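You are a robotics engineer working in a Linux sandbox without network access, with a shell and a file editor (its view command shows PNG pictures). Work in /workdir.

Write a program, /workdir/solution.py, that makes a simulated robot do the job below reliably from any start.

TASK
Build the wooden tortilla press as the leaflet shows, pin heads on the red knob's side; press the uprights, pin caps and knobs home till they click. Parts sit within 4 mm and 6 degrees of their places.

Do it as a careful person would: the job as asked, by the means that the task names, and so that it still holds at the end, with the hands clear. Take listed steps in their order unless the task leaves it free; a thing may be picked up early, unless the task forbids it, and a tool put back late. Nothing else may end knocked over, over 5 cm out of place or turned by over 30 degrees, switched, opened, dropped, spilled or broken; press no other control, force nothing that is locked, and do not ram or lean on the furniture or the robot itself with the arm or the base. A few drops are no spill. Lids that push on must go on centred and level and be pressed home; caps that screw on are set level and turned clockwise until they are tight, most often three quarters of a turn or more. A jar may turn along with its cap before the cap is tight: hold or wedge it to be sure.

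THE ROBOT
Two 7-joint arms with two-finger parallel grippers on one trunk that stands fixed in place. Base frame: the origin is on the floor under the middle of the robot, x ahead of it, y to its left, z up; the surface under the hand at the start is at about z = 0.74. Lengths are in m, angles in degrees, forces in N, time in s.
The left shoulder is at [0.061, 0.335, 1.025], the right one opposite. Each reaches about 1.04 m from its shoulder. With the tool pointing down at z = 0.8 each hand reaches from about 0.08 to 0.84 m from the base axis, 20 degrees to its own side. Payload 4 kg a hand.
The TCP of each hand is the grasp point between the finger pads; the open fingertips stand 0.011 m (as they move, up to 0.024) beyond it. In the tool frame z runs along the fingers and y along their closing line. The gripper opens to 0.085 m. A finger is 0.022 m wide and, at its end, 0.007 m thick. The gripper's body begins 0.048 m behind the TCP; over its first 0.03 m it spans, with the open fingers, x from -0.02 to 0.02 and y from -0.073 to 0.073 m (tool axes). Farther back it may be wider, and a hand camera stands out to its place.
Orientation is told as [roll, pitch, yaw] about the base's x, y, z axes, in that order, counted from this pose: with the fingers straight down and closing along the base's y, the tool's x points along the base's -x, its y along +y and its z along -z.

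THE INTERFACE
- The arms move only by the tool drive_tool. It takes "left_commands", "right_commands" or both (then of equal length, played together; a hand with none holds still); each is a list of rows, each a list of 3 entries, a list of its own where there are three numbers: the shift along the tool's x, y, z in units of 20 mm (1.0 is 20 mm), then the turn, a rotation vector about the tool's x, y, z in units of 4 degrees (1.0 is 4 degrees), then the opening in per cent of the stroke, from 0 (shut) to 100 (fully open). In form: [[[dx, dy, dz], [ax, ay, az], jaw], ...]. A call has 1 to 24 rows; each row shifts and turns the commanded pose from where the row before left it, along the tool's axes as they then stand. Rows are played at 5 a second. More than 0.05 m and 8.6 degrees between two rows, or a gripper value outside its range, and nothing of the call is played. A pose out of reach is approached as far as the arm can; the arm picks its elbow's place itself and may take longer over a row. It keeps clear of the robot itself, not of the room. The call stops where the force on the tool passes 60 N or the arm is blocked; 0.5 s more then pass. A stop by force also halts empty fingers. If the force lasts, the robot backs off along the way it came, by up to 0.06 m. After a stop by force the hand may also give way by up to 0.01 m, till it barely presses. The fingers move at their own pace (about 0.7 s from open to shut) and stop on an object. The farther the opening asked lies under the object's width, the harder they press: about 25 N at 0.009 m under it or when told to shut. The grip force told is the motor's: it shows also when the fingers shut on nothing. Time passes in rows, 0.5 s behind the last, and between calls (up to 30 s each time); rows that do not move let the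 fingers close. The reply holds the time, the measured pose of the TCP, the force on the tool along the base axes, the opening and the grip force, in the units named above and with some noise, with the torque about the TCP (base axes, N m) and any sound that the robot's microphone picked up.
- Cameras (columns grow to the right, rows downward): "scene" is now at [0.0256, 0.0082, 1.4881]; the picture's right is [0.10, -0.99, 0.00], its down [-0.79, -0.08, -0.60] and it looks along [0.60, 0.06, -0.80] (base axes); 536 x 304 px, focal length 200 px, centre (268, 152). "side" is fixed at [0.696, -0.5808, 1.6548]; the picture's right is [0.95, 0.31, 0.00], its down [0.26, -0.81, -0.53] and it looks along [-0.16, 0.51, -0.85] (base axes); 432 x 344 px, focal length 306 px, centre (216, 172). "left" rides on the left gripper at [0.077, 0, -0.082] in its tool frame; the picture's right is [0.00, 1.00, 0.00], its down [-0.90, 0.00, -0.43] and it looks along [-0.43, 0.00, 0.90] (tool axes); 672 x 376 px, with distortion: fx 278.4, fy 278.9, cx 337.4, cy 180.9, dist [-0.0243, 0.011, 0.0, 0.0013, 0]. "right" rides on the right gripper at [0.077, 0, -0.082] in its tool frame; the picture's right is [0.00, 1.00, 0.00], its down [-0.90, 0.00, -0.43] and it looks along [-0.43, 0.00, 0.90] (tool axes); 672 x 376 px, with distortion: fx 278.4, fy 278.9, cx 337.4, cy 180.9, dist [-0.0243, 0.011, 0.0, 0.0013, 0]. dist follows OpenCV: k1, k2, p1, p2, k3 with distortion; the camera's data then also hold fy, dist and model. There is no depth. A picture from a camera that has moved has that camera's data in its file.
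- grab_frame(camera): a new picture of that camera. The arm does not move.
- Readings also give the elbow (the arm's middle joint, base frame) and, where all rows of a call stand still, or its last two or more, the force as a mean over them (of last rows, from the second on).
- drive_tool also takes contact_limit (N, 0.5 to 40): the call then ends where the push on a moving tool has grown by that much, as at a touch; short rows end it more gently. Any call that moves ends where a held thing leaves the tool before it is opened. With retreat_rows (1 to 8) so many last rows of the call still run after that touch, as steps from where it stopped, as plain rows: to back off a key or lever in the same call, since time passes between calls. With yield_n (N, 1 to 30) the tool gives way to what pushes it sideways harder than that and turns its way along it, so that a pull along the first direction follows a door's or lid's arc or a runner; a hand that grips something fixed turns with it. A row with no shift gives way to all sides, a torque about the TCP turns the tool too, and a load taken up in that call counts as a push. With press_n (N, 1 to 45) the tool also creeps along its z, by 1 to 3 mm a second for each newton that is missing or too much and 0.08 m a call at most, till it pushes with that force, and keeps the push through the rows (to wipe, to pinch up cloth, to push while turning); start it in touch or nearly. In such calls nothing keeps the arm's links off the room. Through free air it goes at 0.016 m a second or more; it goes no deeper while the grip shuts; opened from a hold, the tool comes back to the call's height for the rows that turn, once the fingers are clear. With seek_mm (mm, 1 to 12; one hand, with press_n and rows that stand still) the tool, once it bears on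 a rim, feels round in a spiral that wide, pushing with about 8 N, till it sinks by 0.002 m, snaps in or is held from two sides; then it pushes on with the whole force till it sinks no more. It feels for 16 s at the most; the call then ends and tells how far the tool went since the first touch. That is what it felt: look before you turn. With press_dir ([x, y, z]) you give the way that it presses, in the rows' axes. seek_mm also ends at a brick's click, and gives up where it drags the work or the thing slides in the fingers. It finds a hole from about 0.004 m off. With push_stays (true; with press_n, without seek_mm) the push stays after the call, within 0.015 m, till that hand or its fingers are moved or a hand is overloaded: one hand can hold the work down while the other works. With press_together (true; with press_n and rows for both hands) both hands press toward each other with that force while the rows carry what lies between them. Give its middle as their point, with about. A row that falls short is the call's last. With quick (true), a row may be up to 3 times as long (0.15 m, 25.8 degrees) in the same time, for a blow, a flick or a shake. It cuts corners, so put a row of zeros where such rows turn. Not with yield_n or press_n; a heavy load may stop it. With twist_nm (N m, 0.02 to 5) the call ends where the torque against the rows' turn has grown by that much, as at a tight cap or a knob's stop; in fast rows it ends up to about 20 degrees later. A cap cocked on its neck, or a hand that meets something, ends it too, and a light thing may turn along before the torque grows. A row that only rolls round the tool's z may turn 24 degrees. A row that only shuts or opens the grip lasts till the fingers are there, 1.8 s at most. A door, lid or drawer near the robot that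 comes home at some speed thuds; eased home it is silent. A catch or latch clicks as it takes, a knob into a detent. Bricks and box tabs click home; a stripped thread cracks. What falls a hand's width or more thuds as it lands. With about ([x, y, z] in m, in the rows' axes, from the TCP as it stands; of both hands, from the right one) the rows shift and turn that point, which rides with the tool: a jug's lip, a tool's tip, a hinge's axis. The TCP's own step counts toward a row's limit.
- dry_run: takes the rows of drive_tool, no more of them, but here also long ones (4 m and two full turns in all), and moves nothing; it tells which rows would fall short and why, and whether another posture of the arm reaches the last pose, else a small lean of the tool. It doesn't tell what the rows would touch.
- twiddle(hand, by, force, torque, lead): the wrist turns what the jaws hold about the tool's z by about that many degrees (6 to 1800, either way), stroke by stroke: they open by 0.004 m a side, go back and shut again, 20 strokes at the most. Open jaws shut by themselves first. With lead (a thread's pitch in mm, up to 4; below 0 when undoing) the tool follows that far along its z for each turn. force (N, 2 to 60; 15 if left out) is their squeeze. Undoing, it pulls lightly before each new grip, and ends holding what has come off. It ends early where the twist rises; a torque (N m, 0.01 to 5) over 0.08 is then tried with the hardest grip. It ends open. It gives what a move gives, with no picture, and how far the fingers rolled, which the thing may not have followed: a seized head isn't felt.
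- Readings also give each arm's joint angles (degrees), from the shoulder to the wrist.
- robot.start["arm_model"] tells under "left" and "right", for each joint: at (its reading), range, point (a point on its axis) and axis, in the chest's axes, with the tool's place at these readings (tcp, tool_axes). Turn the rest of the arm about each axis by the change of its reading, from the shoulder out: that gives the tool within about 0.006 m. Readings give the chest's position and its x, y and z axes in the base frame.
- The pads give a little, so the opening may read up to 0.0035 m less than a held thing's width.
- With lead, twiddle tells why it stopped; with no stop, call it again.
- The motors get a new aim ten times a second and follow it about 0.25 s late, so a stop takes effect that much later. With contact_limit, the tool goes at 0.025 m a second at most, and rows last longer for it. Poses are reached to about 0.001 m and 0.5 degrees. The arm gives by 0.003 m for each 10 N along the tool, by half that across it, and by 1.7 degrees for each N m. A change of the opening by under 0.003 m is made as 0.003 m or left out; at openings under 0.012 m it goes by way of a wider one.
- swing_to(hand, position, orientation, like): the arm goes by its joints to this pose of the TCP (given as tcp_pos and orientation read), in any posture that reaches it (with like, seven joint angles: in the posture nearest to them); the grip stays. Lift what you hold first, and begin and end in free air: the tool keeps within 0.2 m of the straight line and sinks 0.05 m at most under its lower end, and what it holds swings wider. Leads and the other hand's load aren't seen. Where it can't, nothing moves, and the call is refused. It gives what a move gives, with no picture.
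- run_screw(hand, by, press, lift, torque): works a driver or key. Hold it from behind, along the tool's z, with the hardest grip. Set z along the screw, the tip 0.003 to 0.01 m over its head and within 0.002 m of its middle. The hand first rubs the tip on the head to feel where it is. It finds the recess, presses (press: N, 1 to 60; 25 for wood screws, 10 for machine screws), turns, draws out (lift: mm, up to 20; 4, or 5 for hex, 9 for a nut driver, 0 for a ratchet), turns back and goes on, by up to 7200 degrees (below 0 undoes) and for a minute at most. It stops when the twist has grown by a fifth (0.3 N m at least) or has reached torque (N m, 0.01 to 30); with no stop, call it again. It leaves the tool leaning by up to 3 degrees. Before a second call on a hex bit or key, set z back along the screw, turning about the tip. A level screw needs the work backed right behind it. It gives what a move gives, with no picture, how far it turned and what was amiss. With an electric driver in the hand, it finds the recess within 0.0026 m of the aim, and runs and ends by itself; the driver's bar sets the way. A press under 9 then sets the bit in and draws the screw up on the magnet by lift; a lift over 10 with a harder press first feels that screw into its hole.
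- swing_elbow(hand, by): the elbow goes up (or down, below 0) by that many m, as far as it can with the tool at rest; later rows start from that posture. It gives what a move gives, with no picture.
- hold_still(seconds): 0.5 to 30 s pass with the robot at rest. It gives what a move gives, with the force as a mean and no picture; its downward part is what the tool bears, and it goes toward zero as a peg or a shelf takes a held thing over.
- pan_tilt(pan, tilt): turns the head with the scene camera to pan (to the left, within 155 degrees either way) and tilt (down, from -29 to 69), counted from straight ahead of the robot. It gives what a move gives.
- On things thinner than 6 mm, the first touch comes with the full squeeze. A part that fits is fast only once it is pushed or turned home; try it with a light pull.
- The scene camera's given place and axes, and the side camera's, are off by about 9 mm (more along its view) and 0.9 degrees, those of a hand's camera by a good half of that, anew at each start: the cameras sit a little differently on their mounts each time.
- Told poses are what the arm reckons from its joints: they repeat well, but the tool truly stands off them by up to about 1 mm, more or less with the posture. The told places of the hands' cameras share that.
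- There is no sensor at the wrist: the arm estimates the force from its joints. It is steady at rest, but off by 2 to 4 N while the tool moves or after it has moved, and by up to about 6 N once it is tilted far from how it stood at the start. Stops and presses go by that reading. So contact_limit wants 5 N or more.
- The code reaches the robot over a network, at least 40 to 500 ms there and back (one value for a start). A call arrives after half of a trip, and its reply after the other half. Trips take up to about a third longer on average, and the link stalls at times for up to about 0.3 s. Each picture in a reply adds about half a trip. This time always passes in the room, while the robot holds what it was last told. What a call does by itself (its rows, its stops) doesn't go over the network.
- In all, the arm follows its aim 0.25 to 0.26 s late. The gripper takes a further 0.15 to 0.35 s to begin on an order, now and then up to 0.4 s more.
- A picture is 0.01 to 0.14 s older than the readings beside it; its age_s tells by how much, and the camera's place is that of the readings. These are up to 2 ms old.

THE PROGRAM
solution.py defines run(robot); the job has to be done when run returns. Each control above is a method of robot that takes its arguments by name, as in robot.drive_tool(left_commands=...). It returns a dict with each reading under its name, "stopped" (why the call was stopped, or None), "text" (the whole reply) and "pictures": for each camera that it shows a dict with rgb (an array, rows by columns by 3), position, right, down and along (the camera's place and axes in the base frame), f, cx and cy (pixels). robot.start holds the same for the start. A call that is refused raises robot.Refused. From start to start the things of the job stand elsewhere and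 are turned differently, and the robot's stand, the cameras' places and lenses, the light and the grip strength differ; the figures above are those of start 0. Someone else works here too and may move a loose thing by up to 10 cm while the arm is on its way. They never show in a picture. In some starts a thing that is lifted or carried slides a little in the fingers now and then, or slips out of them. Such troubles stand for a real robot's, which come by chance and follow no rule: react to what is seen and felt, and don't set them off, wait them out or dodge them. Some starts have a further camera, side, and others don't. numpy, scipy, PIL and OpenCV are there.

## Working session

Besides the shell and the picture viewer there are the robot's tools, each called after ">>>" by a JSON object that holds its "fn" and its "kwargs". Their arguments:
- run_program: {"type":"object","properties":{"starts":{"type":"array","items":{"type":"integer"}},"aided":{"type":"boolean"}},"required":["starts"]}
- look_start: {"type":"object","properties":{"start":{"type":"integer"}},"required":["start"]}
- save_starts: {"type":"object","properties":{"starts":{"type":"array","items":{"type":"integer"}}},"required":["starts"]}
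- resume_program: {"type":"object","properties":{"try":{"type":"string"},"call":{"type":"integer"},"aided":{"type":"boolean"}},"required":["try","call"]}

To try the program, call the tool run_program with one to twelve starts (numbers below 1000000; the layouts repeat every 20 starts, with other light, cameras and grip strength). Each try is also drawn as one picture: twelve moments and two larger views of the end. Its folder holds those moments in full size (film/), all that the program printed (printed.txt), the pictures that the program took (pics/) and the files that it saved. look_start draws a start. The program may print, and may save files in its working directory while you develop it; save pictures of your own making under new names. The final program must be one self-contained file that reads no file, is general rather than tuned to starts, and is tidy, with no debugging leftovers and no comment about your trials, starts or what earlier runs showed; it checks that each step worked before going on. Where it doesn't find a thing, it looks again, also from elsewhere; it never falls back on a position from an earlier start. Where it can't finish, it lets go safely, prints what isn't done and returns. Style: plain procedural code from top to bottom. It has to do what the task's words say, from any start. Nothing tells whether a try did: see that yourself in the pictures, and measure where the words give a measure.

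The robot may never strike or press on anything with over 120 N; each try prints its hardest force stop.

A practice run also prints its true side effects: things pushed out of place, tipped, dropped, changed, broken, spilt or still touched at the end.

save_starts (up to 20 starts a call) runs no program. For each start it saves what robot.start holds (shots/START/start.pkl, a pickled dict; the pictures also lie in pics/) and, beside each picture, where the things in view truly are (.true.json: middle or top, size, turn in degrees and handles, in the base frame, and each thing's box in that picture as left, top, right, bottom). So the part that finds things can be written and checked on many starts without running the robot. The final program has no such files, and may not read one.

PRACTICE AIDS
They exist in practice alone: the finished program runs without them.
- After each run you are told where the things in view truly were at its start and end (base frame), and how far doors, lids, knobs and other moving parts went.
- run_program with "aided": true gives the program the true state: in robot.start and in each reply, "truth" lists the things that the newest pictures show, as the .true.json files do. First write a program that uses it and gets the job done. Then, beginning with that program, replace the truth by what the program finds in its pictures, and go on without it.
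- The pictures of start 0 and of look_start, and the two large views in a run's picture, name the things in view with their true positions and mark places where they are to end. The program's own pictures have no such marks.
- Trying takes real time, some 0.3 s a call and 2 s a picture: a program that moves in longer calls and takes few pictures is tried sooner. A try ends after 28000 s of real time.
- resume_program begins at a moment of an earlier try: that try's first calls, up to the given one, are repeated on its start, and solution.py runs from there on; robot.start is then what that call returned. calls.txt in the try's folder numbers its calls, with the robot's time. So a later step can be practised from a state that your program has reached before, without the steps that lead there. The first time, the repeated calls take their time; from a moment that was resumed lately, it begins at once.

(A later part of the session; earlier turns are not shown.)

```bash
cd /workdir; cat p5_c_task.py | sed -n 520,770p
```

```text
        confirm_hinged(job["host"], [view])
    free = freedom((0.002, 0.002, 0.0003 if name in HINGED else 0.002), (0.3, 0.3, 1.5), PARTS[name][:3, :3])
    need(confirm(name, [view], [seated(name, job, out), left_at], free, 0.33), f"the {name} isn't in its place")
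    dbg("sits", name, rel(job, None, name), truth_of(name))


def plug(job, name):
    """An upright or a knob: set in its place and pressed till it clicks."""
    if name is None:
        hand = bring(job)
        line_up(hand, job)
        get_in(hand, job)
        press(hand, -EZ, 36)
        dbg("pressed home", rel(job, hand), F(hand))
        need(NOW["clicked"] or short_of_home(load(hand), job)[0] > -0.03, f"the {load(hand)} has missed its place")
        name = leave(hand, job)
    if not NOW["clicked"]:
        hand = touch_top(name, 30)
        press(hand, -EZ, 44)
        rise(hand)
        note(name, seated(name, job))
        look_over(hand, name, job)
    return name


def straighten(job, name):
    """Swings the plate or the lever back to the middle by its knob, if that stands off to a side."""
    straight = PARTS["base"] @ HINGED[job["host"]]
    by = (straight @ job["seat"] - PARTS[name])[:3, 3] * (1, 1, 0)
    dbg("off centre", name, by * 1000)
    choice = easiest(name) if abs(by @ straight[:3, 0]) > 0.002 else {"cost": np.inf}
    if np.isfinite(choice["cost"]):
        shove(choice, by)
        rise(choice["hand"])
        note(job["host"], straight)
        note(name, goal_of(job))
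        look_over(choice["hand"], name, job)


def lay_in(job, name):
    """The plate or the lever: laid between its uprights, with its hole in line with theirs."""
    if name is None:
        hand = bring(job)
        line_up(hand, job)
        get_in(hand, job)
        name = leave(hand, job)
    return name


def end_face(name):
    """The outer end of a pin's head or of a cap."""
    return PARTS[name] @ shift(0, 0, shape(name)["corners"][:, 2].max())


def push_end(name, job, hands=HANDS):
    """Pushes a pin or a cap gently towards home with the shut fingertips, and stays there; returns the hand."""
    hand, offset = reach_for(name, end_face(name), 90, hands=hands)
    slide(hand, moved(PARTS[name] @ shift(0, 0, 0.015) @ offset, 0.01 * EZ))
    settle(hand, PARTS[name] @ shift(0, 0, 0.006) @ offset)
    feel(hand, seated(name, job, -0.001) @ offset)
    note(name, seated(name, job, (inv(goal_of(job)) @ tool(hand) @ inv(offset))[2, 3]))
    dbg("pushed", rel(job, None, name), F(hand))
    return hand


def leave_end(hand, name):
    slide(hand, moved(tool(hand), 0.01 * PARTS[name][:3, 2]))
    rise(hand)


def run_through(job, name):
    """A pin: led through the holes, then pushed up to its head."""
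    if name is None:
        hand = bring(job)
        line_up(hand, job)
        get_in(hand, job)
        name = leave(hand, job)
    hand = push_end(name, job)
    leave_end(hand, name)
    look_over(hand, name, job)
    return name


def shift_both(shifts):
    count = min(int(max(np.linalg.norm(by) for by in shifts.values()) / 0.002) + 2, 22)
    act("drive_tool", **{hand + "_commands": [[list(tool(hand)[:3, :3].T @ by / count / 0.02), [0, 0, 0], jaw(hand)]] * count
                         + still_rows(hand, 2) for hand, by in shifts.items()})


def squeeze(hand, inward):
    """Presses both hands towards each other, ever harder, till a click is heard; then eases them off together.
    Tells whether what lies between them stood firm."""
    resting, starts = {h: force(h) for h in HANDS}, {h: tool(h) for h in HANDS}
    sunk = {h: np.zeros(3) for h in HANDS}
    for push in (14, 22, 29, 36, 42, 46, 46):
        shifts = {h: ARM_GIVE * (force(h) - resting[h] + push * inward * (1 if h == hand else -1)) for h in HANDS}
        shift_both(shifts)
        sunk = {h: sunk[h] + shifts[h] for h in HANDS}
        firm = sum(apart(starts[h], tool(h))[0] for h in HANDS) < 0.013
        dbg("squeeze", push, *[(F(h), (sunk[h] * 1000).round(1), tool(h)[:3, 3]) for h in HANDS], sum(apart(starts[h], tool(h))[0] for h in HANDS))
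        if NOW["clicked"] or NOW["stopped"] or not firm:
            break
    shift_both({h: -sunk[h] for h in HANDS})
    dbg("eased", *[(F(h), tool(h)[:3, 3]) for h in HANDS])
    return firm or NOW["clicked"]


def cap_pin(job, name):
    """A cap: pushed on the pin's end till it clicks, while the other hand backs the pin's head."""
    host = job["host"]
    if name is None:
        hand = bring(job)
        sight(hand)
        push_end(host, PIN_STEPS[host], [OTHER[hand]])
        line_up(hand, job)
        get_in(hand, job)
        firm = squeeze(hand, -goal_of(job)[:3, 2])
        leave_end(OTHER[hand], host)
        need(firm or not comes_out(hand, job, base_shows(hand)), f"the {load(hand)} has missed the pin")
        name = leave(hand, job)
    if not NOW["clicked"]:
        hand = OTHER[push_end(host, PIN_STEPS[host])]
        push_end(name, job, [hand])
        firm = squeeze(hand, -goal_of(job)[:3, 2])
        leave_end(OTHER[hand], host)
        leave_end(hand, name)
        need(firm, f"the fingers have slid off the {name}")
        look_over(hand, name, job)
    return name


METHODS = {"cheek": plug, "post": plug, "red knob": plug, "green knob": plug, "plate": lay_in, "lever": lay_in,
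           "long pin": run_through, "short pin": run_through, "cap": cap_pin}


def occupant(job):
    """The part that already stands in the step's place, home or not."""
    for name in [name for name in PARTS if kind(name) == job["part"] and name not in HOME]:
        out, aside, askew = short_of_home(name, job)
        if name in HINGED:
            if abs(out) < 0.003 and aside < 0.0018 and askew < 2:
                return name
        elif -0.003 < out < travel(name) - 0.004 and aside < 0.004 and askew < 8:
            return name
    return None


def carry_out(job):
    need(job["host"] in PARTS, f"the {job['host']} isn't found")
    for hand in list(HELD):
        if (kind(load(hand)) != job["part"] or occupant(job)
                or np.isinf(at_goal(hand, load(hand), [actual_grasp(hand)], goal_of(job), ground(load(hand)))[0][0])):
            lay_down(hand)
    draw_base_near()
    name = occupant(job)
    for other in [other for other in BUILT if other not in HOME]:
        del BUILT[other]
    if name is not None:
        BUILT[name] = inv(PARTS["base"]) @ PARTS[name]
    elif not HELD:
        for other in [other for other in loose_parts() if kind(other) != job["part"] and on_base(other)]:
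            set_aside(other)
        extra = dict.fromkeys(HANDS, 0.0)
        for hand in HANDS if job["part"] == "cap" else ():
            crossed = ARM[hand]["side"] * goal_of(job)[1, 2] < -0.4
            extra[hand] = min(pokes(OTHER[hand], end_face(job["host"]), ground())[1], default=np.inf) + 10 * crossed
        fetch(job["part"], goal_of(job), extra)
    NOW["clicked"] = False
    name = METHODS[job["part"]](job, name)
    need(occupant(job) == name and short_of_home(name, job)[0] < (0.006 if NOW["clicked"] else 0.003),
         f"the {name} isn't fully in its place")
    if name not in HINGED:
        note(name, seated(name, job))
    HOME.append(name)
    if job["host"] in HINGED:
        straighten(job, name)


# ---------------------------------------------------------------- the whole job

def clear_hands():
    """Lifts both hands from the work; fingers that hold no known part open first."""
    for hand in HANDS:
        if hand in HELD and not holds_on(hand):
            LOST[load(hand)] = tool(hand) @ HELD[hand][1]
            del HELD[hand]
        if tool(hand)[2, 3] < TABLE["z"] + 0.16:
            if hand not in HELD and gap(hand) > 0.004 and NOW[hand + "_gripper_force"] > 5:
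                set_jaws(hand, gap(hand) + 0.008)
            rise(hand, 0.03 if hand in HELD else 0.07)


def recover(troubles):
    """Makes ready for a new attempt after so many troubles in a row. A part that nothing holds in its place yet is
    doubted. The one that gave trouble is mostly laid down, and looked at anew."""
    if HOME and HOME[-1] in (*HINGED, *PIN_SHAFT) and len(BUILT) == len(HOME):
        HOME.pop()
    clear_hands()
    offset, was = 0.03 * (troubles % 3 - 1), PARTS["base"]
    for hand in list(HELD):
        take_stock(offset)
        if troubles % 3 == 2 or troubles == 1 and apart(was, PARTS["base"])[0] > 0.01:
            return
        lay_down(hand)
    if FAILED and FAILED[-1]["name"] not in BUILT:
        forget(FAILED[-1]["name"])
    take_stock(offset)


def stand_down():
    """Lays down what the hands still hold, and takes them away from the work."""
    clear_hands()
    for hand in list(HELD):
        lay_down(hand)
    for hand in HANDS:
        park(hand)


def run(robot):
    NOW.update(robot.start, robot=robot)
    load_arms(robot.start)
    steps, furthest, troubles, shaken = [], 0, 0, False
    dbg(dev_start(robot, steps))
    while len(HOME) < max(len(steps), 1) and troubles < MOST_TROUBLES:
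        try:
            if not steps:
                get_bearings(0.03 * ((troubles + 1) % 3 - 1))
                steps = leaflet_steps()
            elif shaken:
                recover(troubles)
            dbg("STEP", len(HOME), steps[len(HOME)]["part"])
            checkpoint("step", steps=steps)
            carry_out(steps[len(HOME)])
            shaken = False
        except (*TROUBLES, robot.Refused) as trouble:
            print("Trouble:", trouble)
            dbg("TROUBLE", trouble, "" if type(trouble) is RuntimeError else __import__("traceback").format_exc())
            troubles, shaken = troubles + (2 if isinstance(trouble, LookupError) else 1), True
            FAILED.extend(filter(None, [NOW.pop("choice", None)]))
        if len(HOME) > furthest:
            furthest, troubles = len(HOME), 0
            FAILED.clear()
    try:
        stand_down()
    except (*TROUBLES, robot.Refused) as trouble:
        print("Trouble:", trouble)
    left = [job["part"] for job in steps[len(HOME):]] if steps else ["everything"]
    print("Not done: " + ", ".join(left) if left else "The press is built.")
```

```bash
cd /workdir; cat p5_b_see.py
```

```text
# ---------------------------------------------------------------- keeping track of things

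SURVEY = {"left": ((0.55, 0.40), (0.64, 0.14), (0.45, 0.22)), "right": ((0.46, -0.08), (0.66, -0.14), (0.54, -0.36))}
OVERHEAD = frame(np.array([[0, -1, 0], [-1, 0, 0], [0, 0, -1.0]]).T)
WHOLE_TABLE = np.array([SEARCH_CORNER, SEARCH_CORNER + SEARCH_SIZE])
SMALL_PARTS = (["cheek 1", "cheek 2", "post 1", "post 2"], ["long pin", "short pin"], ["cap 1", "cap 2"],
               ["red knob"], ["green knob"])
SEEN = 0.45     # the least quality of a fit that is believed
ON_TABLE = freedom((0.003, 0.003, 0.0003), (0, 0, 4))
ON_BASE = freedom((0.003, 0.003, 0.0007), (0, 0, 1.5))
FINE = freedom((0.001, 0.001, 0.0005), (0, 0, 0.3))
SEATED = freedom((0.002, 0.002, 0.001), (0.3, 0.3, 1.5))


def middle_of(name):
    return carry(PARTS[name], shape(name)["middle"])


def threaded(name, pose):
    """How far a pin reaches into the holes of its uprights; 0 for one that lies loose, and for other parts."""
    if name not in PIN_SHAFT:
        return 0
    tip = carry(inv(goal_of(PIN_STEPS[name])) @ pose, -PIN_SHAFT[name] * EZ)
    return -tip[2] * (np.linalg.norm(tip[:2]) < 0.011 and -PIN_SHAFT[name] - 0.005 < tip[2] < 0)


def steadied(name, pose):
    """The pose of a loose part, let down on what it lies on, where it nearly is so: exactly level, or for a round
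    part on its side, tipped till it lies lowest."""
    up, middle = np.abs(pose[2, :3]).argmax(), carry(pose, shape(name)["middle"])
    level = abs(pose[2, up]) > (0.99 if kind(name) in ROUND and name not in PIN_SHAFT else 0.999)
    if name in BUILT or name in ("lever", "leaflet") or threaded(name, pose) or not (level or lies_round(name, pose)):
        return pose
    top = heights({n: p for n, p in PARTS.items() if name not in FLOORED and n != name and middle_of(n)[2] < middle[2]})
    if lies_round(name, pose):
        tips = np.radians(np.arange(-6, 6.1, 0.25))[:, None] * unit(np.cross(EZ, pose[:3, 2]))
        tries = np.array([twisted(pose, np.append(np.zeros(3), tip), middle) for tip in tips])
        sinks = headroom(cv2.erode(top, np.ones((5, 5))), tries, part_cloud(name))
        pose, sink = tries[sinks.argmax()], sinks.max()
    else:
        pose = twisted(pose, np.append(np.zeros(3), np.cross(pose[:3, up] / pose[2, up], EZ)), middle)
        sink = carry(pose, shape(name)["corners"])[:, 2].min() - height_at(top, middle)
    return moved(pose, -sink * EZ) if abs(sink) < 0.004 else pose


def note(name, pose):
    PARTS.update(with_riders(name, pose))
    if name in BUILT:
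        BUILT[name] = inv(PARTS["base"]) @ pose


def confirm(name, views, starts=None, free=None, least=SEEN):
    """Corrects the part's pose from the views; tells whether it is there at all."""
    quality, pose = refit(name, views, world(), starts or [PARTS[name]], free)
    least *= 0.75 if name in PIN_SHAFT else 1   # steel shows its edges faintly
    dbg("confirm", name, quality, (np.array(apart(PARTS[name], pose)) * (1000, 1)).round(1))
    if quality > least:
        note(name, pose if free is not None else steadied(name, pose))
    return quality > least


def confirm_hinged(name, views):
    """Corrects the pose of the plate or the lever, which can swing a little to the sides about their hinges."""
    hinge, middle = shift(0, SLOT_Y * (name == "plate"), 0), PARTS["base"] @ HINGED[name]
    swings = [(PARTS[name], yaw) for yaw in (0, -1.3, 1.3)] + [(middle, yaw) for yaw in (-5.2, -3.9, -2.6, 0, 2.6, 3.9, 5.2)]
    starts = [pose @ hinge @ turn(EZ, yaw) @ inv(hinge) for pose, yaw in swings if name == "lever" or abs(yaw) < 3]
    confirm(name, views, starts, freedom((0.001, 0.0004, 0.0003), (0, 0, 0.6), PARTS["base"][:3, :3]), 0.35)


def survey(offset):
    """Pictures of the whole table from above."""
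    views = []
    for hand in [hand for hand in HANDS if hand not in HELD]:
        park(OTHER[hand])
        set_jaws(hand, STROKE)
        for x, y in SURVEY[hand]:
            if go(hand, [shift(x + offset, y - offset, TABLE["z"] + 0.41) @ OVERHEAD @ inv(MOUNT[hand])]):
                views.append(snap(hand))
    return views


def collect(names, views, zone, least, **options):
    """Finds as many of the named parts as the views show well enough."""
    names = [name for name in names if name not in world()]
    while names:
        quality, name, pose = search(names, views, world(), zone, **options)
        if quality < least:
            break
        dbg("found", name, quality)
        note(name, steadied(name, pose))
        names.remove(name)
        if name in ("base", "block", "lever"):
            confirm(name, views, look_alikes(name, pose), least=least)


def work_zone():
    """The table without the end where other people's things lie."""
    zone = WHOLE_TABLE.copy()
    if "board" in PARTS:
        zone[1, 1] = PARTS["board"][1, 3] + 0.22
    return zone


def find_large(views):
    """Finds the base and the block, by one camera at a time, since the two may not agree yet."""
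    for least in (0.5, 0.2):
        for own in filter(None, ([view for view in views if view["hand"] == hand] for hand in HANDS[::-1])):
            for name in ("base", "block"):
                collect([name], own, WHOLE_TABLE, least, reaches=(16, 10, 6, 4, 3, 2), count=2)
    need("base" in PARTS, "the base isn't found")


def find_rest(views):
    for name in ("board", "plate", "lever"):
        collect([name], views, work_zone(), 0.25, count=3)
    for names in SMALL_PARTS:
        collect(names, views, work_zone(), 0.35)


def find_leaflet(views):
    """It stands behind the base, in the way of the arms."""
    zone = PARTS["base"][:2, 3] + np.array([(0.15, -0.25), (0.55, 0.25)])
    collect(["leaflet"], views, zone, 0.01, reaches=(14, 12, 10, 8, 6, 4, 3, 2), count=4)


def calibrate(views):
    """Corrects the cameras' seats on the hands together with the poses of the base and the block."""
    names = [name for name in ("base", "block") if name in PARTS]
    for reaches in [(24, 20, 16, 13, 8, 5, 3), (13, 13, 6, 4, 3, 2), (3, 2, 2, 1.5, 1.5, 1.5)]:
        groups = [([name], freedom((0.004, 0.004, 0), (0, 0, 1))) for name in names]
        PARTS.update(fit(views, PARTS, groups, reaches, freedom((0.004,) * 3, (0.6,) * 3))[0])


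def get_bearings(offset):
    """Surveys the table, calibrates both cameras on the base and finds every part."""
    views = survey(offset)
    PARTS.clear()
    find_table(views)
    find_large(views)
    calibrate(views)
    find_leaflet(views)
    find_rest(views)
    near = []
    for hand in HANDS[::-1]:
        park(OTHER[hand])
        side = ARM[hand]["side"]
        for x, y in ((0.8, 0), (0.1, -0.8 * side), (-0.3, 0.2 * side), (0.4, 0.6 * side)):
            near += filter(None, [look(hand, middle_of("base"), 0.25, unit(np.array([x, y, -1.0])))])
    calibrate(views + near)
    for name in [name for name in PARTS if name not in ("base", "block")]:
        del PARTS[name]
    for name in list(PARTS):
        confirm(name, views + near, look_alikes(name, PARTS[name]))
    find_leaflet(views + near)
    find_rest(views)
    need(all(refit("base", [view], PARTS, [PARTS["base"]], freedom((0.001,) * 3, (0, 0, 0.3)))[0] > SEEN for view in near),
         "the base isn't where it was")


def forget(name):
    if name in PARTS:
        LOST[name] = PARTS.pop(name)
    BUILT.pop(name, None)


def close_ups(name, spot):
    """Pictures of the spot from all round, from as near as suits the part."""
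    distance = 0.16 + 0.6 * shape(name)["size"].max()
    hand = min(HANDS, key=lambda h: np.linalg.norm(spot - ARM[h]["shoulder"]))
    park(OTHER[hand])
    set_jaws(hand, STROKE)
    return list(filter(None, (look(hand, spot, distance, unit(np.array([x, y, -1.0])))
                              for x, y in ((0.9, 0), (0, 0.9), (-0.7, 0), (0, -0.9)))))


def suspects(name, views, hints):
    """Places where the part may be: hints that suit the views, spots of its colour, and where it last was."""
    maps, top = [evidence(view, shape(name)["colour"], PARTS) for view in views], heights(PARTS)
    fits = sorted((judge(name, pose, views, maps, PARTS, (5, 4, 3, 2, 1.5), likely=True) for pose in hints), key=lambda f: -f[0])
    spots = [carry(pose, shape(name)["middle"]) for quality, _, pose in fits if quality > SEEN]
    spots += [np.append(middle, height_at(top, middle) + 0.012) for middle, _ in patches(views, maps, work_zone())[:4]]
    return spots + [carry(pose, shape(name)["middle"]) for pose in hints[:1]]


def likely_poses(name):
    """Where a missing part may be: come down from its last known pose or still in it, in its place on the base,
    or in the socket block, where a pin may lean."""
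    last = [LOST[name]] if name in LOST else []
    poses = [moved(pose, -max(headroom(heights(PARTS), pose[None], part_cloud(name))[0], 0) * EZ) for pose in last] + last
    if name in HINGED:
        poses.append(PARTS["base"] @ HINGED[name])
    if name in PIN_SHAFT:
        pivot, taken = shift(0, 0, 0.012 - PIN_SHAFT[name]), [PARTS[other] for other in PIN_SHAFT if other in PARTS]
        empty = [seat for seat in seats(name, PARTS) if all(np.linalg.norm((pose - seat)[:2, 3]) > 0.02 for pose in taken)]
        poses += [seat @ pivot @ turn(np.append(axis, 0), 6) @ inv(pivot) for seat in empty for axis in circle(1, 8)]
    return poses + seats(name, PARTS)


def hunt(names, views):
    """Looks closely at each place where a missing one of these parts may be, till none is missing."""
    missing, visited = [name for name in names if name not in PARTS], []
    hints = {name: likely_poses(name) for name in missing}
    for spot in [spot for name in missing for spot in suspects(name, views, hints[name])]:
        if missing and all(np.linalg.norm(spot - other) > 0.035 for other in visited):
            visited.append(spot)
            near = close_ups(missing[0], spot)
            while missing and len(near) > 1:
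                quality, name, pose = max((make_out(name, near, PARTS, spot, hints[name]) for name in missing), key=lambda f: f[0])
                if quality < (SEEN if name in HINGED else 0.5):
                    break
                note(name, steadied(name, pose))
                missing.remove(name)
                dbg("hunted", name, quality, truth_of(name))


def find_base(views):
    """Finds the base again, with all that is built on it: where it was, by its colour, or near where it was."""
    last = PARTS["base"]
    if not confirm("base", views, least=0.62):
        others = {name: pose for name, pose in PARTS.items() if name not in with_riders("base", last)}
        pose = search(["base"], views, others, work_zone(), reaches=(16, 10, 6, 4, 3, 2), count=3)[2]
        near = [last] + [last @ shift(x, y, 0) @ turn(EZ, yaw) for x, y in circle(0.018, 6) for yaw in (-5, 5)]
        need(confirm("base", views, near + look_alikes("base", last if pose is None else pose), least=0.42), "the base isn't found")


def take_stock(offset):
    """Looks over the whole table again and searches for all that isn't where it was; with a full hand, only for the base."""
    views, were = survey(offset), dict(PARTS)
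    find_base(views)
    for name in set(HINGED) & set(HOME):
        confirm_hinged(name, views)
    if HELD:
        return
    for name in [name for name in PARTS if name not in ("base", "leaflet") and name not in BUILT]:
        if not confirm(name, views, least=0.6 if name in PIN_SHAFT else 0.42):
            forget(name)
    find_large(views)
    for name in [name for name in BUILT if name not in HOME]:
        near = close_ups(name, middle_of(name))
        confirm("base", near, free=ON_BASE)
        if not confirm(name, near, [PARTS[name], were[name]], SEATED):
            forget(name)
    collect(["board"], views, work_zone(), 0.25, count=3)
    for names in (["plate"], ["lever"], *SMALL_PARTS):
        hunt(names, views)
```

```bash
cd /workdir; cat p5_a_plan.py; cat ed.py
```

```text
# ---------------------------------------------------------------- choosing grasps

LEANS = (0, 15, 30, 38, 45, 52, 60, 75, 90)
HOVER = 0.05
FAILED = []     # the choices with which the present step went wrong
LAYOVER = 1.0   # the cost of laying a part down to take it anew
PICK_ROOM = ((0.007, 0.0), (0.004, 0.4), (0.0025, 0.9))     # room beside each finger, and its cost
RELEASE_ROOM = ((0.004, 0.0), (0.002, 0.3), (0.0, 0.9))


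def pinches(width, centre, across, leans, floors=((),), price=0.0):
    """Grasps in the part's frame. The pads meet the centre, the tool comes down the part's z and leans
    about the closing line. The fingertips are lifted clear of each set of floors: (normal, level)."""
    grasps = []
    for lean in leans:
        along = turn(across, lean)[:3, :3] @ -EZ
        for planes in floors:
            tip, lifted = np.array(centre) + 0.009 * along, 0.0
            for normal, level in planes:
                lift = max(0.0, level + 0.0018 + 0.011 * abs(np.cross(across, along) @ normal) - tip @ normal)
                tip, lifted = tip + lift * normal, lifted + lift
            for closing in (across, -across):
                pose = frame(np.column_stack([np.cross(closing, along), closing, along]), tip - tip_reach(width) * along)
                if not any(np.allclose(pose, grasp["pose"]) for grasp in grasps):
                    grasps.append({"pose": pose, "width": width, "price": price + 30 * lifted, "final": True})
    return grasps


def upright_grasps(levels):
    shoulder, face, edge = (EZ, 0), (EX, -0.009), (-EY, -0.018)
    grasps = []
    for z, price in levels:
        grasps += pinches(0.036, (0, 0, z), EY, LEANS + (110, 130), ((shoulder,), (shoulder, face)), price)
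        grasps += pinches(0.018, (0, 0, z + 0.005), EX, LEANS + (110,), ((shoulder,), (shoulder, edge)), price)
    return grasps


def round_grasps(width, z, top, floor):
    side = (EX, -width / 2)
    return (pinches(width, (0, 0, z), EY, LEANS, (floor, floor + (side,)))
            + pinches(width, (0, 0, z), EY, (110, 135) if floor else (105,), ((side, (-EZ, -top)),)))


def beam_grasps(centre, floor, hole_side, price=0.0):
    """Grasps across a bar along y; those that turn the camera towards the part's hole cost less."""
    grasps = pinches(0.024, centre, EX, (-30, -15, 0, 15, 30), (((EZ, floor),),), price)
    for grasp in grasps:
        grasp["price"] += 0.8 * (grasp["pose"][1, 0] * hole_side < 0) + 0.5 * abs(grasp["pose"][1, 2])
    return grasps


def carrying(grasps, about):
    """Grasps that serve only to lay the part down elsewhere, given in a frame that is turned within the part's."""
    return [{**grasp, "pose": about @ grasp["pose"], "final": False} for grasp in grasps]


def pin_grasps(shaft):
    by_shaft = [grasp for z in (0.025, 0.55 * shaft, shaft - 0.016) for grasp in pinches(0.010, (0, z, 0.0058), EX, (0,), price=0.7)]
    return round_grasps(0.022, 0.006, PIN_HEAD, ()) + carrying(by_shaft, turn(EX, -90))


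GRASPS = {
    "base": [grasp for x, y in ((CHEEK_X, SLOT_Y), (POST_X, -SLOT_Y)) for grasp in pinches(2 * x - 0.0126, (0, y, 0.005), EX, (0,))],
    "cheek": upright_grasps([(0.014, 0)]),
    "post": upright_grasps([(0.035, 0), (0.054, 0.1), (0.014, 0.3)]),
    "plate": beam_grasps((0, 0.022, 0.034), 0.021, 1),
    "lever": ([grasp for y, price in ((0.075, 0), (0.12, 0.3), (0.17, 0.8)) for grasp in beam_grasps((0, y, 0), -0.011, -1, price)]
              + [grasp for y in (0.12, 0.09, 0.15) for roll in (90, -90)
                 for grasp in carrying(pinches(0.026, (0, y, 0.0105), EX, (0,), price=20 * abs(y - 0.12)), turn(EY, roll))]),
    "long pin": pin_grasps(PIN_SHAFT["long pin"]),
    "short pin": pin_grasps(PIN_SHAFT["short pin"]),
    "cap": (round_grasps(0.022, 0.008, CAP_HEIGHT, ((EZ, 0.001),))
            + pinches(0.022, (0, 0, 0.008), EY, LEANS[2:], (((EZ, 0.001), (EX, -0.0075)),), 0.7)
            + carrying(pinches(CAP_HEIGHT, (0, -CAP_HEIGHT / 2, 0.002), EY, (0,), price=0.5), turn(EX, -90))),
    "red knob": round_grasps(0.028, 0.021, 0.0278, ((EZ, 0),)),
    "green knob": round_grasps(0.042, 0.024, 0.0358, ((EZ, 0),)),
}


def lies_round(name, pose):
    return kind(name) in ROUND and abs(pose[2, 2]) < 0.7


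def twins(name):
    """The turns that leave the part looking the same."""
    count = 24 if kind(name) in ROUND else 2 if kind(name) in ("cheek", "post") else 1
    return np.array([turn(EZ, 360 * k / count) for k in range(count)])


def rate(hand, stops, widths, rooms, maps):
    """What it costs the hand to be at each column of tool poses in turn, and the opening to use there."""
    level = (np.abs(stops[0][:, 2, 1]) < 0.3) | (len(stops) > 1)     # fingers that come straight down must close level
    costs, openings = np.where((stops[0][:, 2, 2] < -0.1) & level, 0.0, np.inf), widths.copy()
    for poses in stops + [shift(0, 0, HOVER) @ stops[0]]:
        alive = np.flatnonzero(np.isfinite(costs))
        if len(alive):
            angles, prices = postures(hand, poses[alive])
            costs[alive] = np.maximum(costs[alive], (prices + 0.05 * np.abs(angles - joints(hand)).sum(-1)).min(1))
    costs += 0.3 * (1 + stops[0][:, 2, 2]) ** 2
    for width in np.unique(widths):
        alive = np.flatnonzero(np.isfinite(costs) & (widths == width))
        shut = np.max([crowding(maps, poses[alive], width) for poses in stops], axis=0)
        costs[alive[np.isinf(shut)]] = np.inf
        alive, shut = alive[np.isfinite(shut)], shut[np.isfinite(shut)]
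        spread = np.array([np.maximum(shut, crowding(maps, stops[-1][alive], width + 2 * room)) + price for room, price in rooms])
        costs[alive] += spread.min(0)
        openings[alive] += 2 * np.maximum(np.array(rooms)[spread.argmin(0), 0], 0.0013)
    return costs, openings


def holds(hand, name, grasps, courses, rooms, maps):
    """For each grasp, its best tool poses along the part's course: cost, tool poses and opening.
    A course is a list of the part's poses; there is one for each grasp."""
    turns, offsets = twins(name), np.array([grasp["pose"] for grasp in grasps])
    stops = [(stop[:, None] @ turns @ offsets[:, None]).reshape(-1, 4, 4) for stop in np.swapaxes(courses, 0, 1)]
    costs, openings = rate(hand, stops, np.repeat([grasp["width"] for grasp in grasps], len(turns)), rooms, maps)
    best = costs.reshape(len(grasps), -1).argmin(1) + len(turns) * np.arange(len(grasps))
    return costs[best], np.swapaxes(stops, 0, 1)[best], openings[best]


def at_rest(hand, name, grasps, pose, rooms, maps):
    return holds(hand, name, grasps, np.array([[pose]] * len(grasps)), rooms, maps)


def easiest(name, rooms=PICK_ROOM):
    """The cheapest way to take hold of the part, whatever comes of it."""
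    grasps, maps, choices = GRASPS[kind(name)], ground(name), []
    for hand in HANDS:
        costs, stops, openings = at_rest(hand, name, grasps, PARTS[name], rooms, maps)
        choices += [{"cost": cost + grasp["price"], "name": name, "hand": hand, "grasp": grasp, "tool": stop[0], "opening": opening}
                    for cost, grasp, stop, opening in zip(costs, grasps, stops, openings)]
    return min(choices, key=lambda choice: choice["cost"])


def travel(name):
    """How far the part moves along its z from the first touch till it is home."""
    return PIN_SHAFT.get(name, {"cheek": TENON, "post": TENON, "plate": 0.034, "lever": 0.031, "cap": 0.013}.get(kind(name), PEG_HEIGHT))


def course(name, grasp, goal):
    """Where the part waits before its place, and how far in the fingers can take it."""
    lowest = carry(grasp["pose"], hand_cloud(grasp["width"])[0])[:, 2].min()
    short = max(0.0, 0.004 - lowest) if abs(goal[2, 2]) < 0.5 else 0.0
    return [goal @ shift(0, 0, travel(name) + 0.005), goal @ shift(0, 0, short)]


def at_goal(hand, name, grasps, goal, maps):
    costs, stops, openings = holds(hand, name, grasps, np.array([course(name, grasp, goal) for grasp in grasps]), RELEASE_ROOM, maps)
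    return np.where([grasp["final"] for grasp in grasps], costs, np.inf), stops, openings


def pokes(hand, face, maps, most=90, by=(0, 0, 0)):
    """Poses in which the shut fingertips touch the face's origin to push along its -z, best first, and their costs.
    The tool leans by so many degrees at most, and has room to move sideways by the given shift."""
    poses, prices, tip = [], [], tip_reach(0.0)
    for lean in [lean for lean in (0, 20, 30, 45, 60, 75, 90) if lean <= most]:
        for side in (1, -1):
            touch = np.array([side * 0.011 * (lean > 0), 0, tip - 0.005 * (lean == 90)])
            for roll in range(0, 360, 15):
                poses.append(face @ turn(EZ, roll) @ turn(EY, 180 - side * lean) @ frame(at=-touch))
                prices.append(0.004 * lean)
    poses = np.array(poses)
    stops = [moved(poses, face[:3, 2] * out + share * np.array(by)) for out, share in ((0.015, 0), (0.004, 0.5), (0.004, 1), (0.004, 0))]
    costs = rate(hand, stops, np.zeros(len(poses)), ((0, 0),), maps)[0] + prices
    order = np.argsort(costs)[:np.isfinite(costs).sum()]
    return poses[order], costs[order]


def layovers(name, maps, count=12):
    """Poses in which the part may be laid down, to be taken anew: on level places with much room about them,
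    well inside the table and near to both arms."""
    part, cell = shape(name), CELL / 0.3
    top = cv2.resize(maps[0], None, fx=0.3, fy=0.3, interpolation=cv2.INTER_NEAREST)
    spots = MAP_CORNER + cell * np.indices(top.shape).transpose(1, 2, 0)
    on_table = np.zeros(top.shape, np.uint8)
    cv2.fillConvexPoly(on_table, ((TABLE["outline"][:, :2] - MAP_CORNER) / cell)[:, ::-1].astype(np.int32), 1)
    on_table = cv2.erode(on_table, np.ones((9, 9)))
    away, places = np.linalg.norm((spots - (0.5, 0.0)) * (1, 0.7), axis=2), []
    for level in [TABLE["z"]] + [PARTS[n][2, 3] for n in ("block", "board") if n in PARTS]:
        flat = cv2.distanceTransform(on_table * (np.abs(top - level) < 0.002), cv2.DIST_L2, 5) * cell
        free = cv2.distanceTransform(np.uint8(top < level + 0.008), cv2.DIST_L2, 5) * cell
        score = np.minimum(free, 0.12) + np.minimum(flat, np.linalg.norm(part["size"]) / 2 + 0.025) - 0.3 * away
        places.append((np.where(flat > np.median(part["size"]) / 2 + 0.01, score, -9), level, flat))
    poses = []
    for _ in range(count):
        score, level, flat = max(places, key=lambda place: place[0].max())
        spot = spots[np.unravel_index(score.argmax(), score.shape)]
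        for rest in RESTING.get(kind(name), [np.eye(4)])[:2] if score.max() > -9 else ():
            under = -((part["corners"] - part["middle"]) @ rest[2, :3]).min()
            for yaw in [0] if kind(name) in ROUND and rest[2, 2] > 0.99 else range(0, 360, 30):
                pose = frame(at=np.append(spot, level + under)) @ turn(EZ, yaw) @ rest @ frame(at=-part["middle"])
                cells = np.round((carry(pose, part_cloud(name))[:, :2] - MAP_CORNER) / cell).astype(int)
                if flat[tuple(cells.T)].min() > 0.007:
                    poses.append(pose)
        for score, _, _ in places:
            score[np.linalg.norm(spots - spot, axis=2) < 0.07] = -9
    return poses


def doubts(hand, name, grasps):
    """Further costs for the hand, and for the grasps, with which this step has gone wrong more than once."""
    failed = [choice["grasp"]["pose"] for choice in FAILED if (choice["hand"], choice["name"]) == (hand, name)]
    alike = np.array([sum(apart(pose, grasp["pose"])[1] < 12 for pose in failed) for grasp in grasps])
    return 0.3 * max(len(failed) - 1, 0) + 0.7 * np.maximum(alike - 1, 0)


def plan(name, goal, extra):
    """The cheapest way to get the part to its goal: cost, hand, grasp, its tool pose and opening, and the pose
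    at which to lay the part down first, if any. Extra holds a further cost for each hand that might place it."""
    maps, grasps = ground(name), GRASPS[kind(name)]
    prices = np.array([grasp["price"] for grasp in grasps])
    picks = {hand: at_rest(hand, name, grasps, PARTS[name], PICK_ROOM, maps) for hand in HANDS}
    starts = {hand: picks[hand][0] + prices + doubts(hand, name, grasps) for hand in HANDS}
    ends = {hand: at_goal(hand, name, grasps, goal, maps)[0] + prices + doubts(hand, name, grasps) + extra[hand] for hand in HANDS}

    def option(hand, costs, layover=None):
        k = costs.argmin()
        return {"cost": costs[k], "pick": min(s.min() for s in starts.values()), "name": name, "hand": hand, "grasp": grasps[k],
                "tool": picks[hand][1][k, 0], "opening": picks[hand][2][k], "layover": layover}

    def resting_costs(hand, costs, pose, rooms):
        """The costs, with that of having each grasp at the pose added."""
        usable = np.flatnonzero(np.isfinite(costs))
        total = np.full(len(grasps), np.inf)
        if len(usable):
            total[usable] = costs[usable] + at_rest(hand, name, [grasps[k] for k in usable], pose, rooms, maps)[0]
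        return total

    best = min((option(hand, picks[hand][0] + ends[hand]) for hand in HANDS), key=lambda o: o["cost"])
    least = LAYOVER + min(costs.min() for costs in starts.values()) + min(costs.min() for costs in ends.values())
    for pose in layovers(name, maps) if least + 0.5 < best["cost"] else ():
        onward = min(resting_costs(hand, ends[hand], pose, PICK_ROOM[:2]).min() for hand in HANDS)
        for hand in HANDS if LAYOVER + onward < best["cost"] else ():
            costs = resting_costs(hand, starts[hand], pose, RELEASE_ROOM) + LAYOVER + onward
            best = min(best, option(hand, costs, pose), key=lambda o: o["cost"])
        if best["cost"] < least + 0.5:
            break
    return best


def clear_slides(name, shifts):
    """Those of the shifts along which the part can slide over the table without meeting anything."""
    top, part = heights({n: pose for n, pose in PARTS.items() if n not in (*with_riders(name, PARTS[name]), "leaflet")}), shape(name)
    inner = part["middle"] + (part_cloud(name) - part["middle"]) * (1 - 0.003 / part["size"])
    cloud, outline = carry(PARTS[name], inner), np.float32(TABLE["outline"][:, :2])
    edge = np.linalg.norm(part["size"]) / 2
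    return [by for by in shifts
            if headroom(top, np.array([frame(at=by * s + 0.003 * EZ) for s in np.linspace(0.1, 1, 12)]), cloud).min() > 0
            and cv2.pointPolygonTest(outline, tuple((cloud.mean(0) + by)[:2]), True) > edge]


def slide_ways(name):
    """The directions in which the part can be slid; a round one on its side would roll, except along its axis."""
    ways = np.column_stack([circle(1), np.zeros(24)])
    return ways[np.abs(ways @ unit(PARTS[name][:3, 2] * (1, 1, 0))) > 0.93] if lies_round(name, PARTS[name]) else ways


def best_slide(name):
    """The cost and the shift of the best slide that takes the part to where it can be grasped."""
    maps, grasps, best = ground(name), GRASPS[kind(name)], (np.inf, ())
    prices = np.array([grasp["price"] for grasp in grasps])
    under = carry(PARTS[name], part_cloud(name))[:, 2].min()
    for length in (0.025, 0.045, 0.07, 0.10, 0.14, 0.19):
        for by in clear_slides(name, length * slide_ways(name)) if 12 * length < best[0] else ():
            if height_at(maps[0], middle_of(name) + np.outer((0.5, 1, 1.2), by)).min() < under - 0.008:
                continue
            cost = min((at_rest(hand, name, grasps, moved(PARTS[name], by), PICK_ROOM[:1], maps)[0] + prices).min() for hand in HANDS)
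            best = min(best, (cost + 12 * length, tuple(by)))
    return best
def sub(f,a,b,n=1):
    s=open(f).read(); assert s.count(a)>=1,(f,a); assert n==0 or s.count(a)==1,("many",f,a); open(f,'w').write(s.replace(a,b))
def between(f,a,b,new):
    s=open(f).read(); i=s.index(a); j=s.index(b,i) if b else len(s); open(f,'w').write(s[:i]+new+s[j:])
```

```bash
cd /workdir; grep -h "base check" runs/041_*/log.txt runs/040_*/log.txt 2>/dev/null | awk '{printf "%s ", $NF}' | fold -w 200; echo; grep -n "STEP\|TROUBLE\|drag\|shoved\|followed" runs/041_start242/log.txt | head -40; grep -n "def seats" -A14 p3_find.py; grep -n "def make_out" -A25 p3_find.py
```

```text
0.8305 0.862 0.5913 0.247 0.7112 0.7209 0.7033 0.6942 0.609 0.8311 0.6634 0.5618 0.5124 0.1555 0.6388 0.6909 0.6497 0.6156 0.5913 0.8413 0.8533 0.7738 0.7678 0.8563 0.76 0.6455 0.774 0.7171 0.6615 0.2
492 0.3039 0.5127 0.3003 0.2719 0.3022 0.231 0.3566 0.9161 0.8267 0.717 0.916 0.7503 0.8089 0.243 0.6616 0.6632 0.6868 0.7205 0.7231 0.833 0.5772 0.5832 0.463 0.754 0.6799 0.594 0.831 0.7338 0.7334 0.
8964 0.7311 0.8507 0.8961 0.7381 0.2913 0.3438 0.7222 0.8703 0.7216 0.6655 0.7094 0.6714 0.6461 0.5841 0.6346 0.604 0.6538 0.7474 0.6897 0.0835 0.0884 0.1003 0.7339 0.2879 0.1417 0.1841 0.1519 0.2443 
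0.2568 0.7102 0.8274 0.8399 0.7964 0.5521 0.8815 0.7343 0.7165 0.8301 0.8657 0.7028 0.7116 0.6298 0.6083 0.6341 0.765 0.9079 0.6223 0.5441 0.4689 0.8189 0.7711 0.5922 0.6157 0.6567 0.7076 0.8413 0.877
4 0.6509 0.1465 0.6496 0.5388 0.6703 0.7411 0.9471 0.5676 0.6355 0.4475 0.7351 0.678 0.7426 0.7498 0.7536 0.8291 0.5857 0.1964 0.6561 0.4632 0.5152 0.5862 0.6107 0.8048 0.7676 0.694 0.5504 0.6142 0.40
51 0.5041 0.7142 0.5502 0.8932 0.7994 0.697 0.6208 
41:[71 141s/53] STEP 0 cheek
47:[85 188s/53] shoved [-0.0613  0.      0.    ] [-0.0611  0.0002  0.    ] [2.4 1.3 0.3]
49:[90 193s/54] drag cheek 1 [0.039  0.0225 0.    ]
85:[163 303s/61] STEP 1 cheek
87:[163 303s/61] drag cheek 2 [-0.0116  0.0435  0.    ]
125:[249 432s/72] STEP 2 plate
149:[299 516s/78] STEP 3 long pin
169:[345 601s/86] base followed 0.6824 [ 2.1555 18.6877  0.1923] base err [0.5 0.2 0. ] tilt 0/0
172:[354 614s/89] base followed 0.7548 [ 1.2437 18.4073  0.1175] base err [0.4 0.  0.2] tilt 0/0
175:[360 622s/89] TROUBLE the long pin doesn't go into its place 
201:[486 820s/109] STEP 2 plate
203:[486 820s/109] STEP 3 long pin
205:[486 820s/109] drag long pin [-0.0104 -0.0386  0.    ]
211:[500 842s/110] drag long pin [-0.0104 -0.0386  0.    ]
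217:[514 861s/111] drag long pin [0.   0.04 0.  ]
222:[528 880s/113] drag long pin [-0.0104 -0.0386  0.    ]
228:[542 899s/114] drag long pin [0.   0.04 0.  ]
234:[556 919s/115] drag long pin [-0.0104 -0.0386  0.    ]
240:[570 938s/116] TROUBLE no good grip on a long pin is found 
257:[638 1046s/126] STEP 2 plate
259:[638 1046s/126] STEP 3 long pin
261:[638 1046s/126] TROUBLE the long pin can't be grasped 
278:[722 1176s/138] STEP 2 plate
280:[722 1176s/138] STEP 3 long pin
282:[722 1176s/138] TROUBLE the long pin can't be grasped 
298:[788 1274s/146] STEP 2 plate
300:[788 1274s/146] STEP 3 long pin
302:[788 1274s/147] drag long pin [0.   0.04 0.  ]
307:[802 1297s/148] drag long pin [-0.0104 -0.0386  0.    ]
313:[816 1316s/149] drag long pin [-0.0104  0.0386  0.    ]
319:[830 1336s/150] drag long pin [-0.0104 -0.0386  0.    ]
325:[844 1356s/151] drag long pin [-0.   -0.04  0.  ]
331:[858 1374s/152] drag long pin [0.   0.04 0.  ]
336:[872 1393s/153] TROUBLE the long pin didn't slide as it should 
211:def seats(name, poses):
212-    """Poses in which the part would stand in the socket block."""
213-    if "block" not in poses:
214-        return []
215-    if name in PIN_SHAFT:
216-        return [poses["block"] @ hole @ shift(0, 0, PIN_SHAFT[name]) for hole in PIN_HOLES]
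217-    return [poses["block"] @ socket for socket in SOCKETS] if kind(name) in ("cheek", "post") else []
218-
219-
220-def coverage(name, pose, views, maps):
221-    """The mean evidence for the part's colour inside its outline."""
222-    total = np.zeros(2)
223-    for view, image in zip(views, maps):
224-        mask = np.zeros(image.shape[:2], np.uint8)
225-        for body in shape(name)["solids"]:
288:def make_out(name, views, poses, spot, hints):
289-    """The best fit near the spot, however the part may lie there: its quality, name and pose.
290-    The plate and the lever may lie on wood, where their colour tells nothing."""
291-    maps, top = [evidence(view, shape(name)["colour"], poses) for view in views], heights(poses)
292-    zone = spot[:2] + np.outer((-1, 1), (1, 1)) * (0.03 + 0.6 * np.linalg.norm(shape(name)["size"]))
293-    free, reaches = freedom((0.003,) * 3, (min(0.4 / shape(name)["size"].max(), 12),) * 3), (8, 6, 4, 3, 2, 1.5, 1.5)
294-    fits = [judge(name, pose, views, maps, poses, reaches, likely=True) for pose in hints
295-            if np.linalg.norm(carry(pose, shape(name)["middle"]) - spot) < 0.08]
296-    starts, chance = guesses(name, views, maps, top, zone, 3) + tumbles(name, views, maps, top, spot), np.random.default_rng(0)
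297-    for stage in range(3):
298-        fits += [judge(name, pose, views, maps, poses, reaches, free, name in HINGED) for pose in starts]
299-        fits = sorted((f for f in fits if stage == 0 or not upside_down(name, f[2])), key=lambda f: -f[0])
300-        if stage == 0:
301-            starts = [alike for _, _, pose in fits[:2] for alike in look_alikes(name, pose)]
302-        else:
303-            starts = [twisted(pose, 0.7 * free @ chance.normal(size=6), carry(pose, shape(name)["middle"])) for _, _, pose in fits[:2] * 4]
304-    dbg("make out", name, spot, np.array([f[0] for f in fits[:12:2]]).round(2))
305-    quality, _, pose = fits[0]
306-    if kind(name) == "cap":
307-        pose = max(look_alikes(name, pose), key=lambda alike: hole_shows(name, alike, views, poses))
308-    return quality, name, pose
309-
310-
311-def refit(name, views, poses, starts, free=None):
312-    """The quality and the pose of the part's best fit from any of these poses on."""
313-    others = {n: pose for n, pose in poses.items() if n not in with_riders(name, starts[0])}
```

```bash
cd /workdir; cat dev.py | head -60; ls runs/041_start242 | head -30; grep -n "def checkpoint" -A14 dbg.py; sed -n 172,204p runs/041_start242/log.txt | cut -c1-170
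```

```text
import pickle,glob,sys,time
def dbg(*a): pass
for _f in ('p1_geom.py','p2_fit.py','p3_find.py','p4_arm.py')+tuple(sorted(glob.glob('p5_*.py'))): exec(compile(open(_f).read(),_f,'exec'))
np.set_printoptions(precision=4,suppress=True,linewidth=170)
def ld(f): return pickle.load(open(f,'rb'))
def tool_of(r,h): return frame(Rotation.from_euler('xyz',r[h+'_orientation'],degrees=True).as_matrix()@TOOL_DOWN,r[h+'_tcp_pos'])
def old_view(f):
    d=ld(f); h='left' if '_left' in f else 'right'
    v=make_view(h,d['pic'],{k:tool_of(d['r'],k) for k in HANDS},{k:d['r'][k+'_finger_gap'] for k in HANDS}); v['file']=f; v['pic']=d['pic']; return v
def overlay(view,poses,names,sc=4,around=None,half=(110,80),hands=False,gamma=0.7,dots=True):
    im=(255*(view['rgb'][:,:,::-1]/255.)**gamma).astype(np.uint8)
    if around is None: c=np.array([336,188]); half=(336,188)
    else: c=np.round(project(view,np.array([around],float))[0][0]).astype(int)
    o=c-half
    M=np.array([[sc,0,-o[0]*sc],[0,sc,-o[1]*sc]],float)
    im=cv2.warpAffine(im,M,(int(2*half[0]*sc),int(2*half[1]*sc)),flags=cv2.INTER_CUBIC)
    for n in names:
        i=visible_edges(view,n,poses)
        if len(i)==0: continue
        px=project(view,carry(poses[n],shape(n)['at'][i]))[0]
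        for p in (px-o)*sc: cv2.circle(im,tuple(np.round(p*8).astype(int)),8 if sc>2 else 5,(255,255,0),-1,cv2.LINE_AA,3)
    if hands:
        for pose,b in hand_solids(view):
            px,l=project(view,carry(pose,b['corners']))
            if l[:,2].min()>0.006: cv2.polylines(im,[cv2.convexHull(((px-o)*sc).astype(np.int32))],True,(0,255,255),1)
    return im
def grid(ims,cols,out='pics/a.png'):
    ims=list(ims); H=max(i.shape[0] for i in ims); W=max(i.shape[1] for i in ims)
    ims=[np.pad(i,((0,H-i.shape[0]),(0,W-i.shape[1]),(0,0))) for i in ims]
    while len(ims)%cols: ims.append(ims[0]*0)
    cv2.imwrite(out,np.vstack([np.hstack(ims[i:i+cols]) for i in range(0,len(ims),cols)]))
NAMES={'tortilla press base':'base','press plate':'plate','press lever':'lever','hinge cheek':'cheek','lever post':'post','long pin':'long pin','short pin':'short pin','pin cap':'cap','small red knob':'red knob','large green knob':'green knob','socket block':'block','parts board':'board','leaflet':'leaflet'}
def truth_poses(things):
    "poses from truth; lying uprights get a guessed roll"
    P={}
    for t in things:
        if t['name'] not in NAMES: continue
        k=NAMES[t['name']]; n=k
        if k in('cheek','post','cap'): n=k+(' 2' if k+' 1' in P else ' 1')
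        R=turn(EZ,t['yaw'])
        if k in('cheek','post') and t['tilt']>45: R=R@turn(EY,90)
        P[n]=frame(at=t['centre'])@R@frame(at=-MODELS[k]['middle'])
    return P
def start_truth(s):
    import json; T={}
    for f in glob.glob(f'shots/{s}/pics/*.true.json'):
        for t in json.load(open(f))['things']: T[(t['name'],tuple(t['centre']))]=t
    return [T[k] for k in sorted(T)]
def view_of(f,use_axes=False):
    d=ld(f); pic=dict(d['pic']); pic['rgb']=cv2.imdecode(pic['rgb'],1); h=d['hand']
    tools={k:tool_of(d['r'],k) for k in HANDS}
    if use_axes: tools[h][:3,:3]=Rotation.from_matrix(np.array([pic['right'],pic['down'],pic['along']]).T@CAMERA_AXES.T).as_matrix()
    v=make_view(h,pic,tools,{k:d['r'][k+'_finger_gap'] for k in HANDS}); v['file']=f; v['d']=d; v['pic']=pic; return v
def views_of(run,pat='*',**k): return [view_of(f,**k) for f in sorted(glob.glob(f'runs/{run}*/v[0-9]*{pat}.pkl'))]
def survey_views(s): return [view_of(f,True) for f in sorted(glob.glob('runs/00[78]_start%d/v*.pkl'%s))]
LAB=ld('labels.pkl')
def places(B):
    X=turn(EY,90); X2=turn(EY,-90)
    return [('cheek 1',B@shift(-CHEEK_X,SLOT_Y,0)),('cheek 2',B@shift(CHEEK_X,SLOT_Y,0)),('plate',B),('long pin',B@shift(.043,SLOT_Y,.02)@X),('cap 1',B@shift(-.044,SLOT_Y,.02)@X2),('red knob',B@frame(at=PLATE_PEG)),
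     ('post 1',B@shift(-POST_X,-SLOT_Y,0)),('post 2',B@shift(POST_X,-SLOT_Y,0)),('lever',B@shift(0,-SLOT_Y,.06)),('short pin',B@shift(.031,-SLOT_Y,.06)@X),('cap 2',B@shift(-.032,-SLOT_Y,.06)@X2),('green knob',B@shift(0,-SLOT_Y,.06)@frame(at=LEVER_PEG))]
calls.txt
ck0071.pkl
ck0163.pkl
ck0249.pkl
ck0299.pkl
ck0486.pkl
ck0638.pkl
ck0722.pkl
ck0788.pkl
film
film.png
log.txt
pics
printed.txt
solution.py
v000_left.pkl
v001_left.pkl
v002_left.pkl
v003_right.pkl
v004_right.pkl
v005_right.pkl
v006_right.pkl
v007_right.pkl
v008_right.pkl
v009_right.pkl
v010_left.pkl
v011_left.pkl
v012_left.pkl
v013_left.pkl
v014_left.pkl
65:def checkpoint(tag,**more):
66-    _pk.dump(dict(LOST=LOST,HOME=HOME,PARTS=PARTS,HELD=HELD,BUILT=BUILT,TABLE=TABLE,MOUNT=MOUNT,GREEN=GREEN,ARM=ARM,NOW={k:v for k,v in NOW.items() if k.endswith((" jaw"," grasp"," lifted"," origin"))},calls=_LOG["calls"],n=_LOG["n"],more=more),open("ck%04d.pkl"%_LOG["calls"],"wb")); dbg("CHECKPOINT",tag)
67-def restore(robot):
68-    import base64; d=_pk.loads(base64.b64decode(_CK))
69-    NOW.update(robot.start,robot=robot)
70-    for k in "PARTS HELD BUILT TABLE MOUNT GREEN ARM NOW".split(): globals()[k].update(d[k])
71-    HOME.extend(d["HOME"]); LOST.update(d.get("LOST",{}))
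72-    _LOG["calls"]=d["calls"]; _LOG["n"]=d["n"]; return d["more"]
73-def rel(job,hand,name=None):
74-    p=inv(goal_of(job))@world()[name or HELD[hand][0]]
75-    return "%s %s"%((p[:3,3]*1000).round(1),np.degrees(rotvec(p[:3,:3])).round(1) if kind(name or HELD[hand][0]) in("plate","lever") else np.degrees(p[:2,2]).round(1))
76-def dev_start(robot, steps):
77-    if "_CK" in globals(): steps += restore(robot)["steps"]
78-    if "_MORE" in globals(): del steps[len(HOME) + _MORE:]
79-    return "start"
[354 614s/89] base followed 0.7548 [ 1.2437 18.4073  0.1175] base err [0.4 0.  0.2] tilt 0/0
[354 614s/89] felt [-0.9 -6.6 97.4] [-0.5 -3.4] [-2.  -7.4 -1.3] False
[356 618s/89] base check 0.7222
[360 622s/89] TROUBLE the long pin doesn't go into its place 
[374 644s/90]    swing_to {'hand': 'left'} []
[378 646s/91] confirm base 0.7881 [0.8 0.2]
[384 658s/92] grip long pin 0.3559 [0.4 0.1 0.5] [ 0.1 -0.  -0.1]
[384 658s/93] grip again long pin 0.597 [ 3.4  0.3 -0.4] [ 0.1 -9.2 -0. ]
[391 672s/95] grip across long pin 0.5729 [ 4.3  0.2 -2. ] [ 0.1 -9.7 -0. ] 62
[396 679s/95] confirm long pin 0.7146 [1.9 0.5]
[396 679s/95] sight 63 long pin err [0.2 0.1 0. ] tilt 86/94 
[428 725s/98] confirm base 0.8236 [0.3 0. ]
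[428 725s/98] confirm block 0.9704 [0.1 0. ]
[428 725s/98] confirm board 0.7788 [0.2 0. ]
[428 725s/98] confirm lever 0.2529 [1.1 2.7]
[428 725s/98] confirm post 1 0.9089 [0.6 0.3]
[428 725s/98] confirm post 2 0.8882 [0.3 0.5]
[428 725s/98] confirm short pin 0.8033 [0.5 0.5]
[428 725s/98] confirm cap 1 0.8523 [0.3 0.3]
[428 725s/98] confirm cap 2 0.8086 [0.3 0.3]
[428 725s/98] confirm red knob 0.8081 [0.4 0.8]
[428 725s/99] confirm green knob 0.8752 [0.2 0.1]
[431 735s/99]    swing_to {'hand': 'right'} []
[447 754s/100] confirm base 0.792 [0.3 0.1]
[447 754s/101] confirm plate 0.6383 [0.3 0.1]
[467 786s/105] make out lever [0.6411 0.0844 0.752 ] [0.84 0.84 0.83 0.83 0.83 0.82]
[467 786s/105] hunted lever 0.84 lever err [-0.7 -0.   0.5] tilt 15/15
[486 820s/109] make out long pin [0.5356 0.2314 0.7539] [0.82 0.72 0.7  0.7  0.69 0.51]
[486 820s/109] hunted long pin 0.8173 long pin err [-0.5 -0.1  0.1] tilt 86/94
[486 820s/109] STEP 2 plate
[486 820s/109] CHECKPOINT step
[486 820s/109] STEP 3 long pin
[486 820s/109] CHECKPOINT step
```

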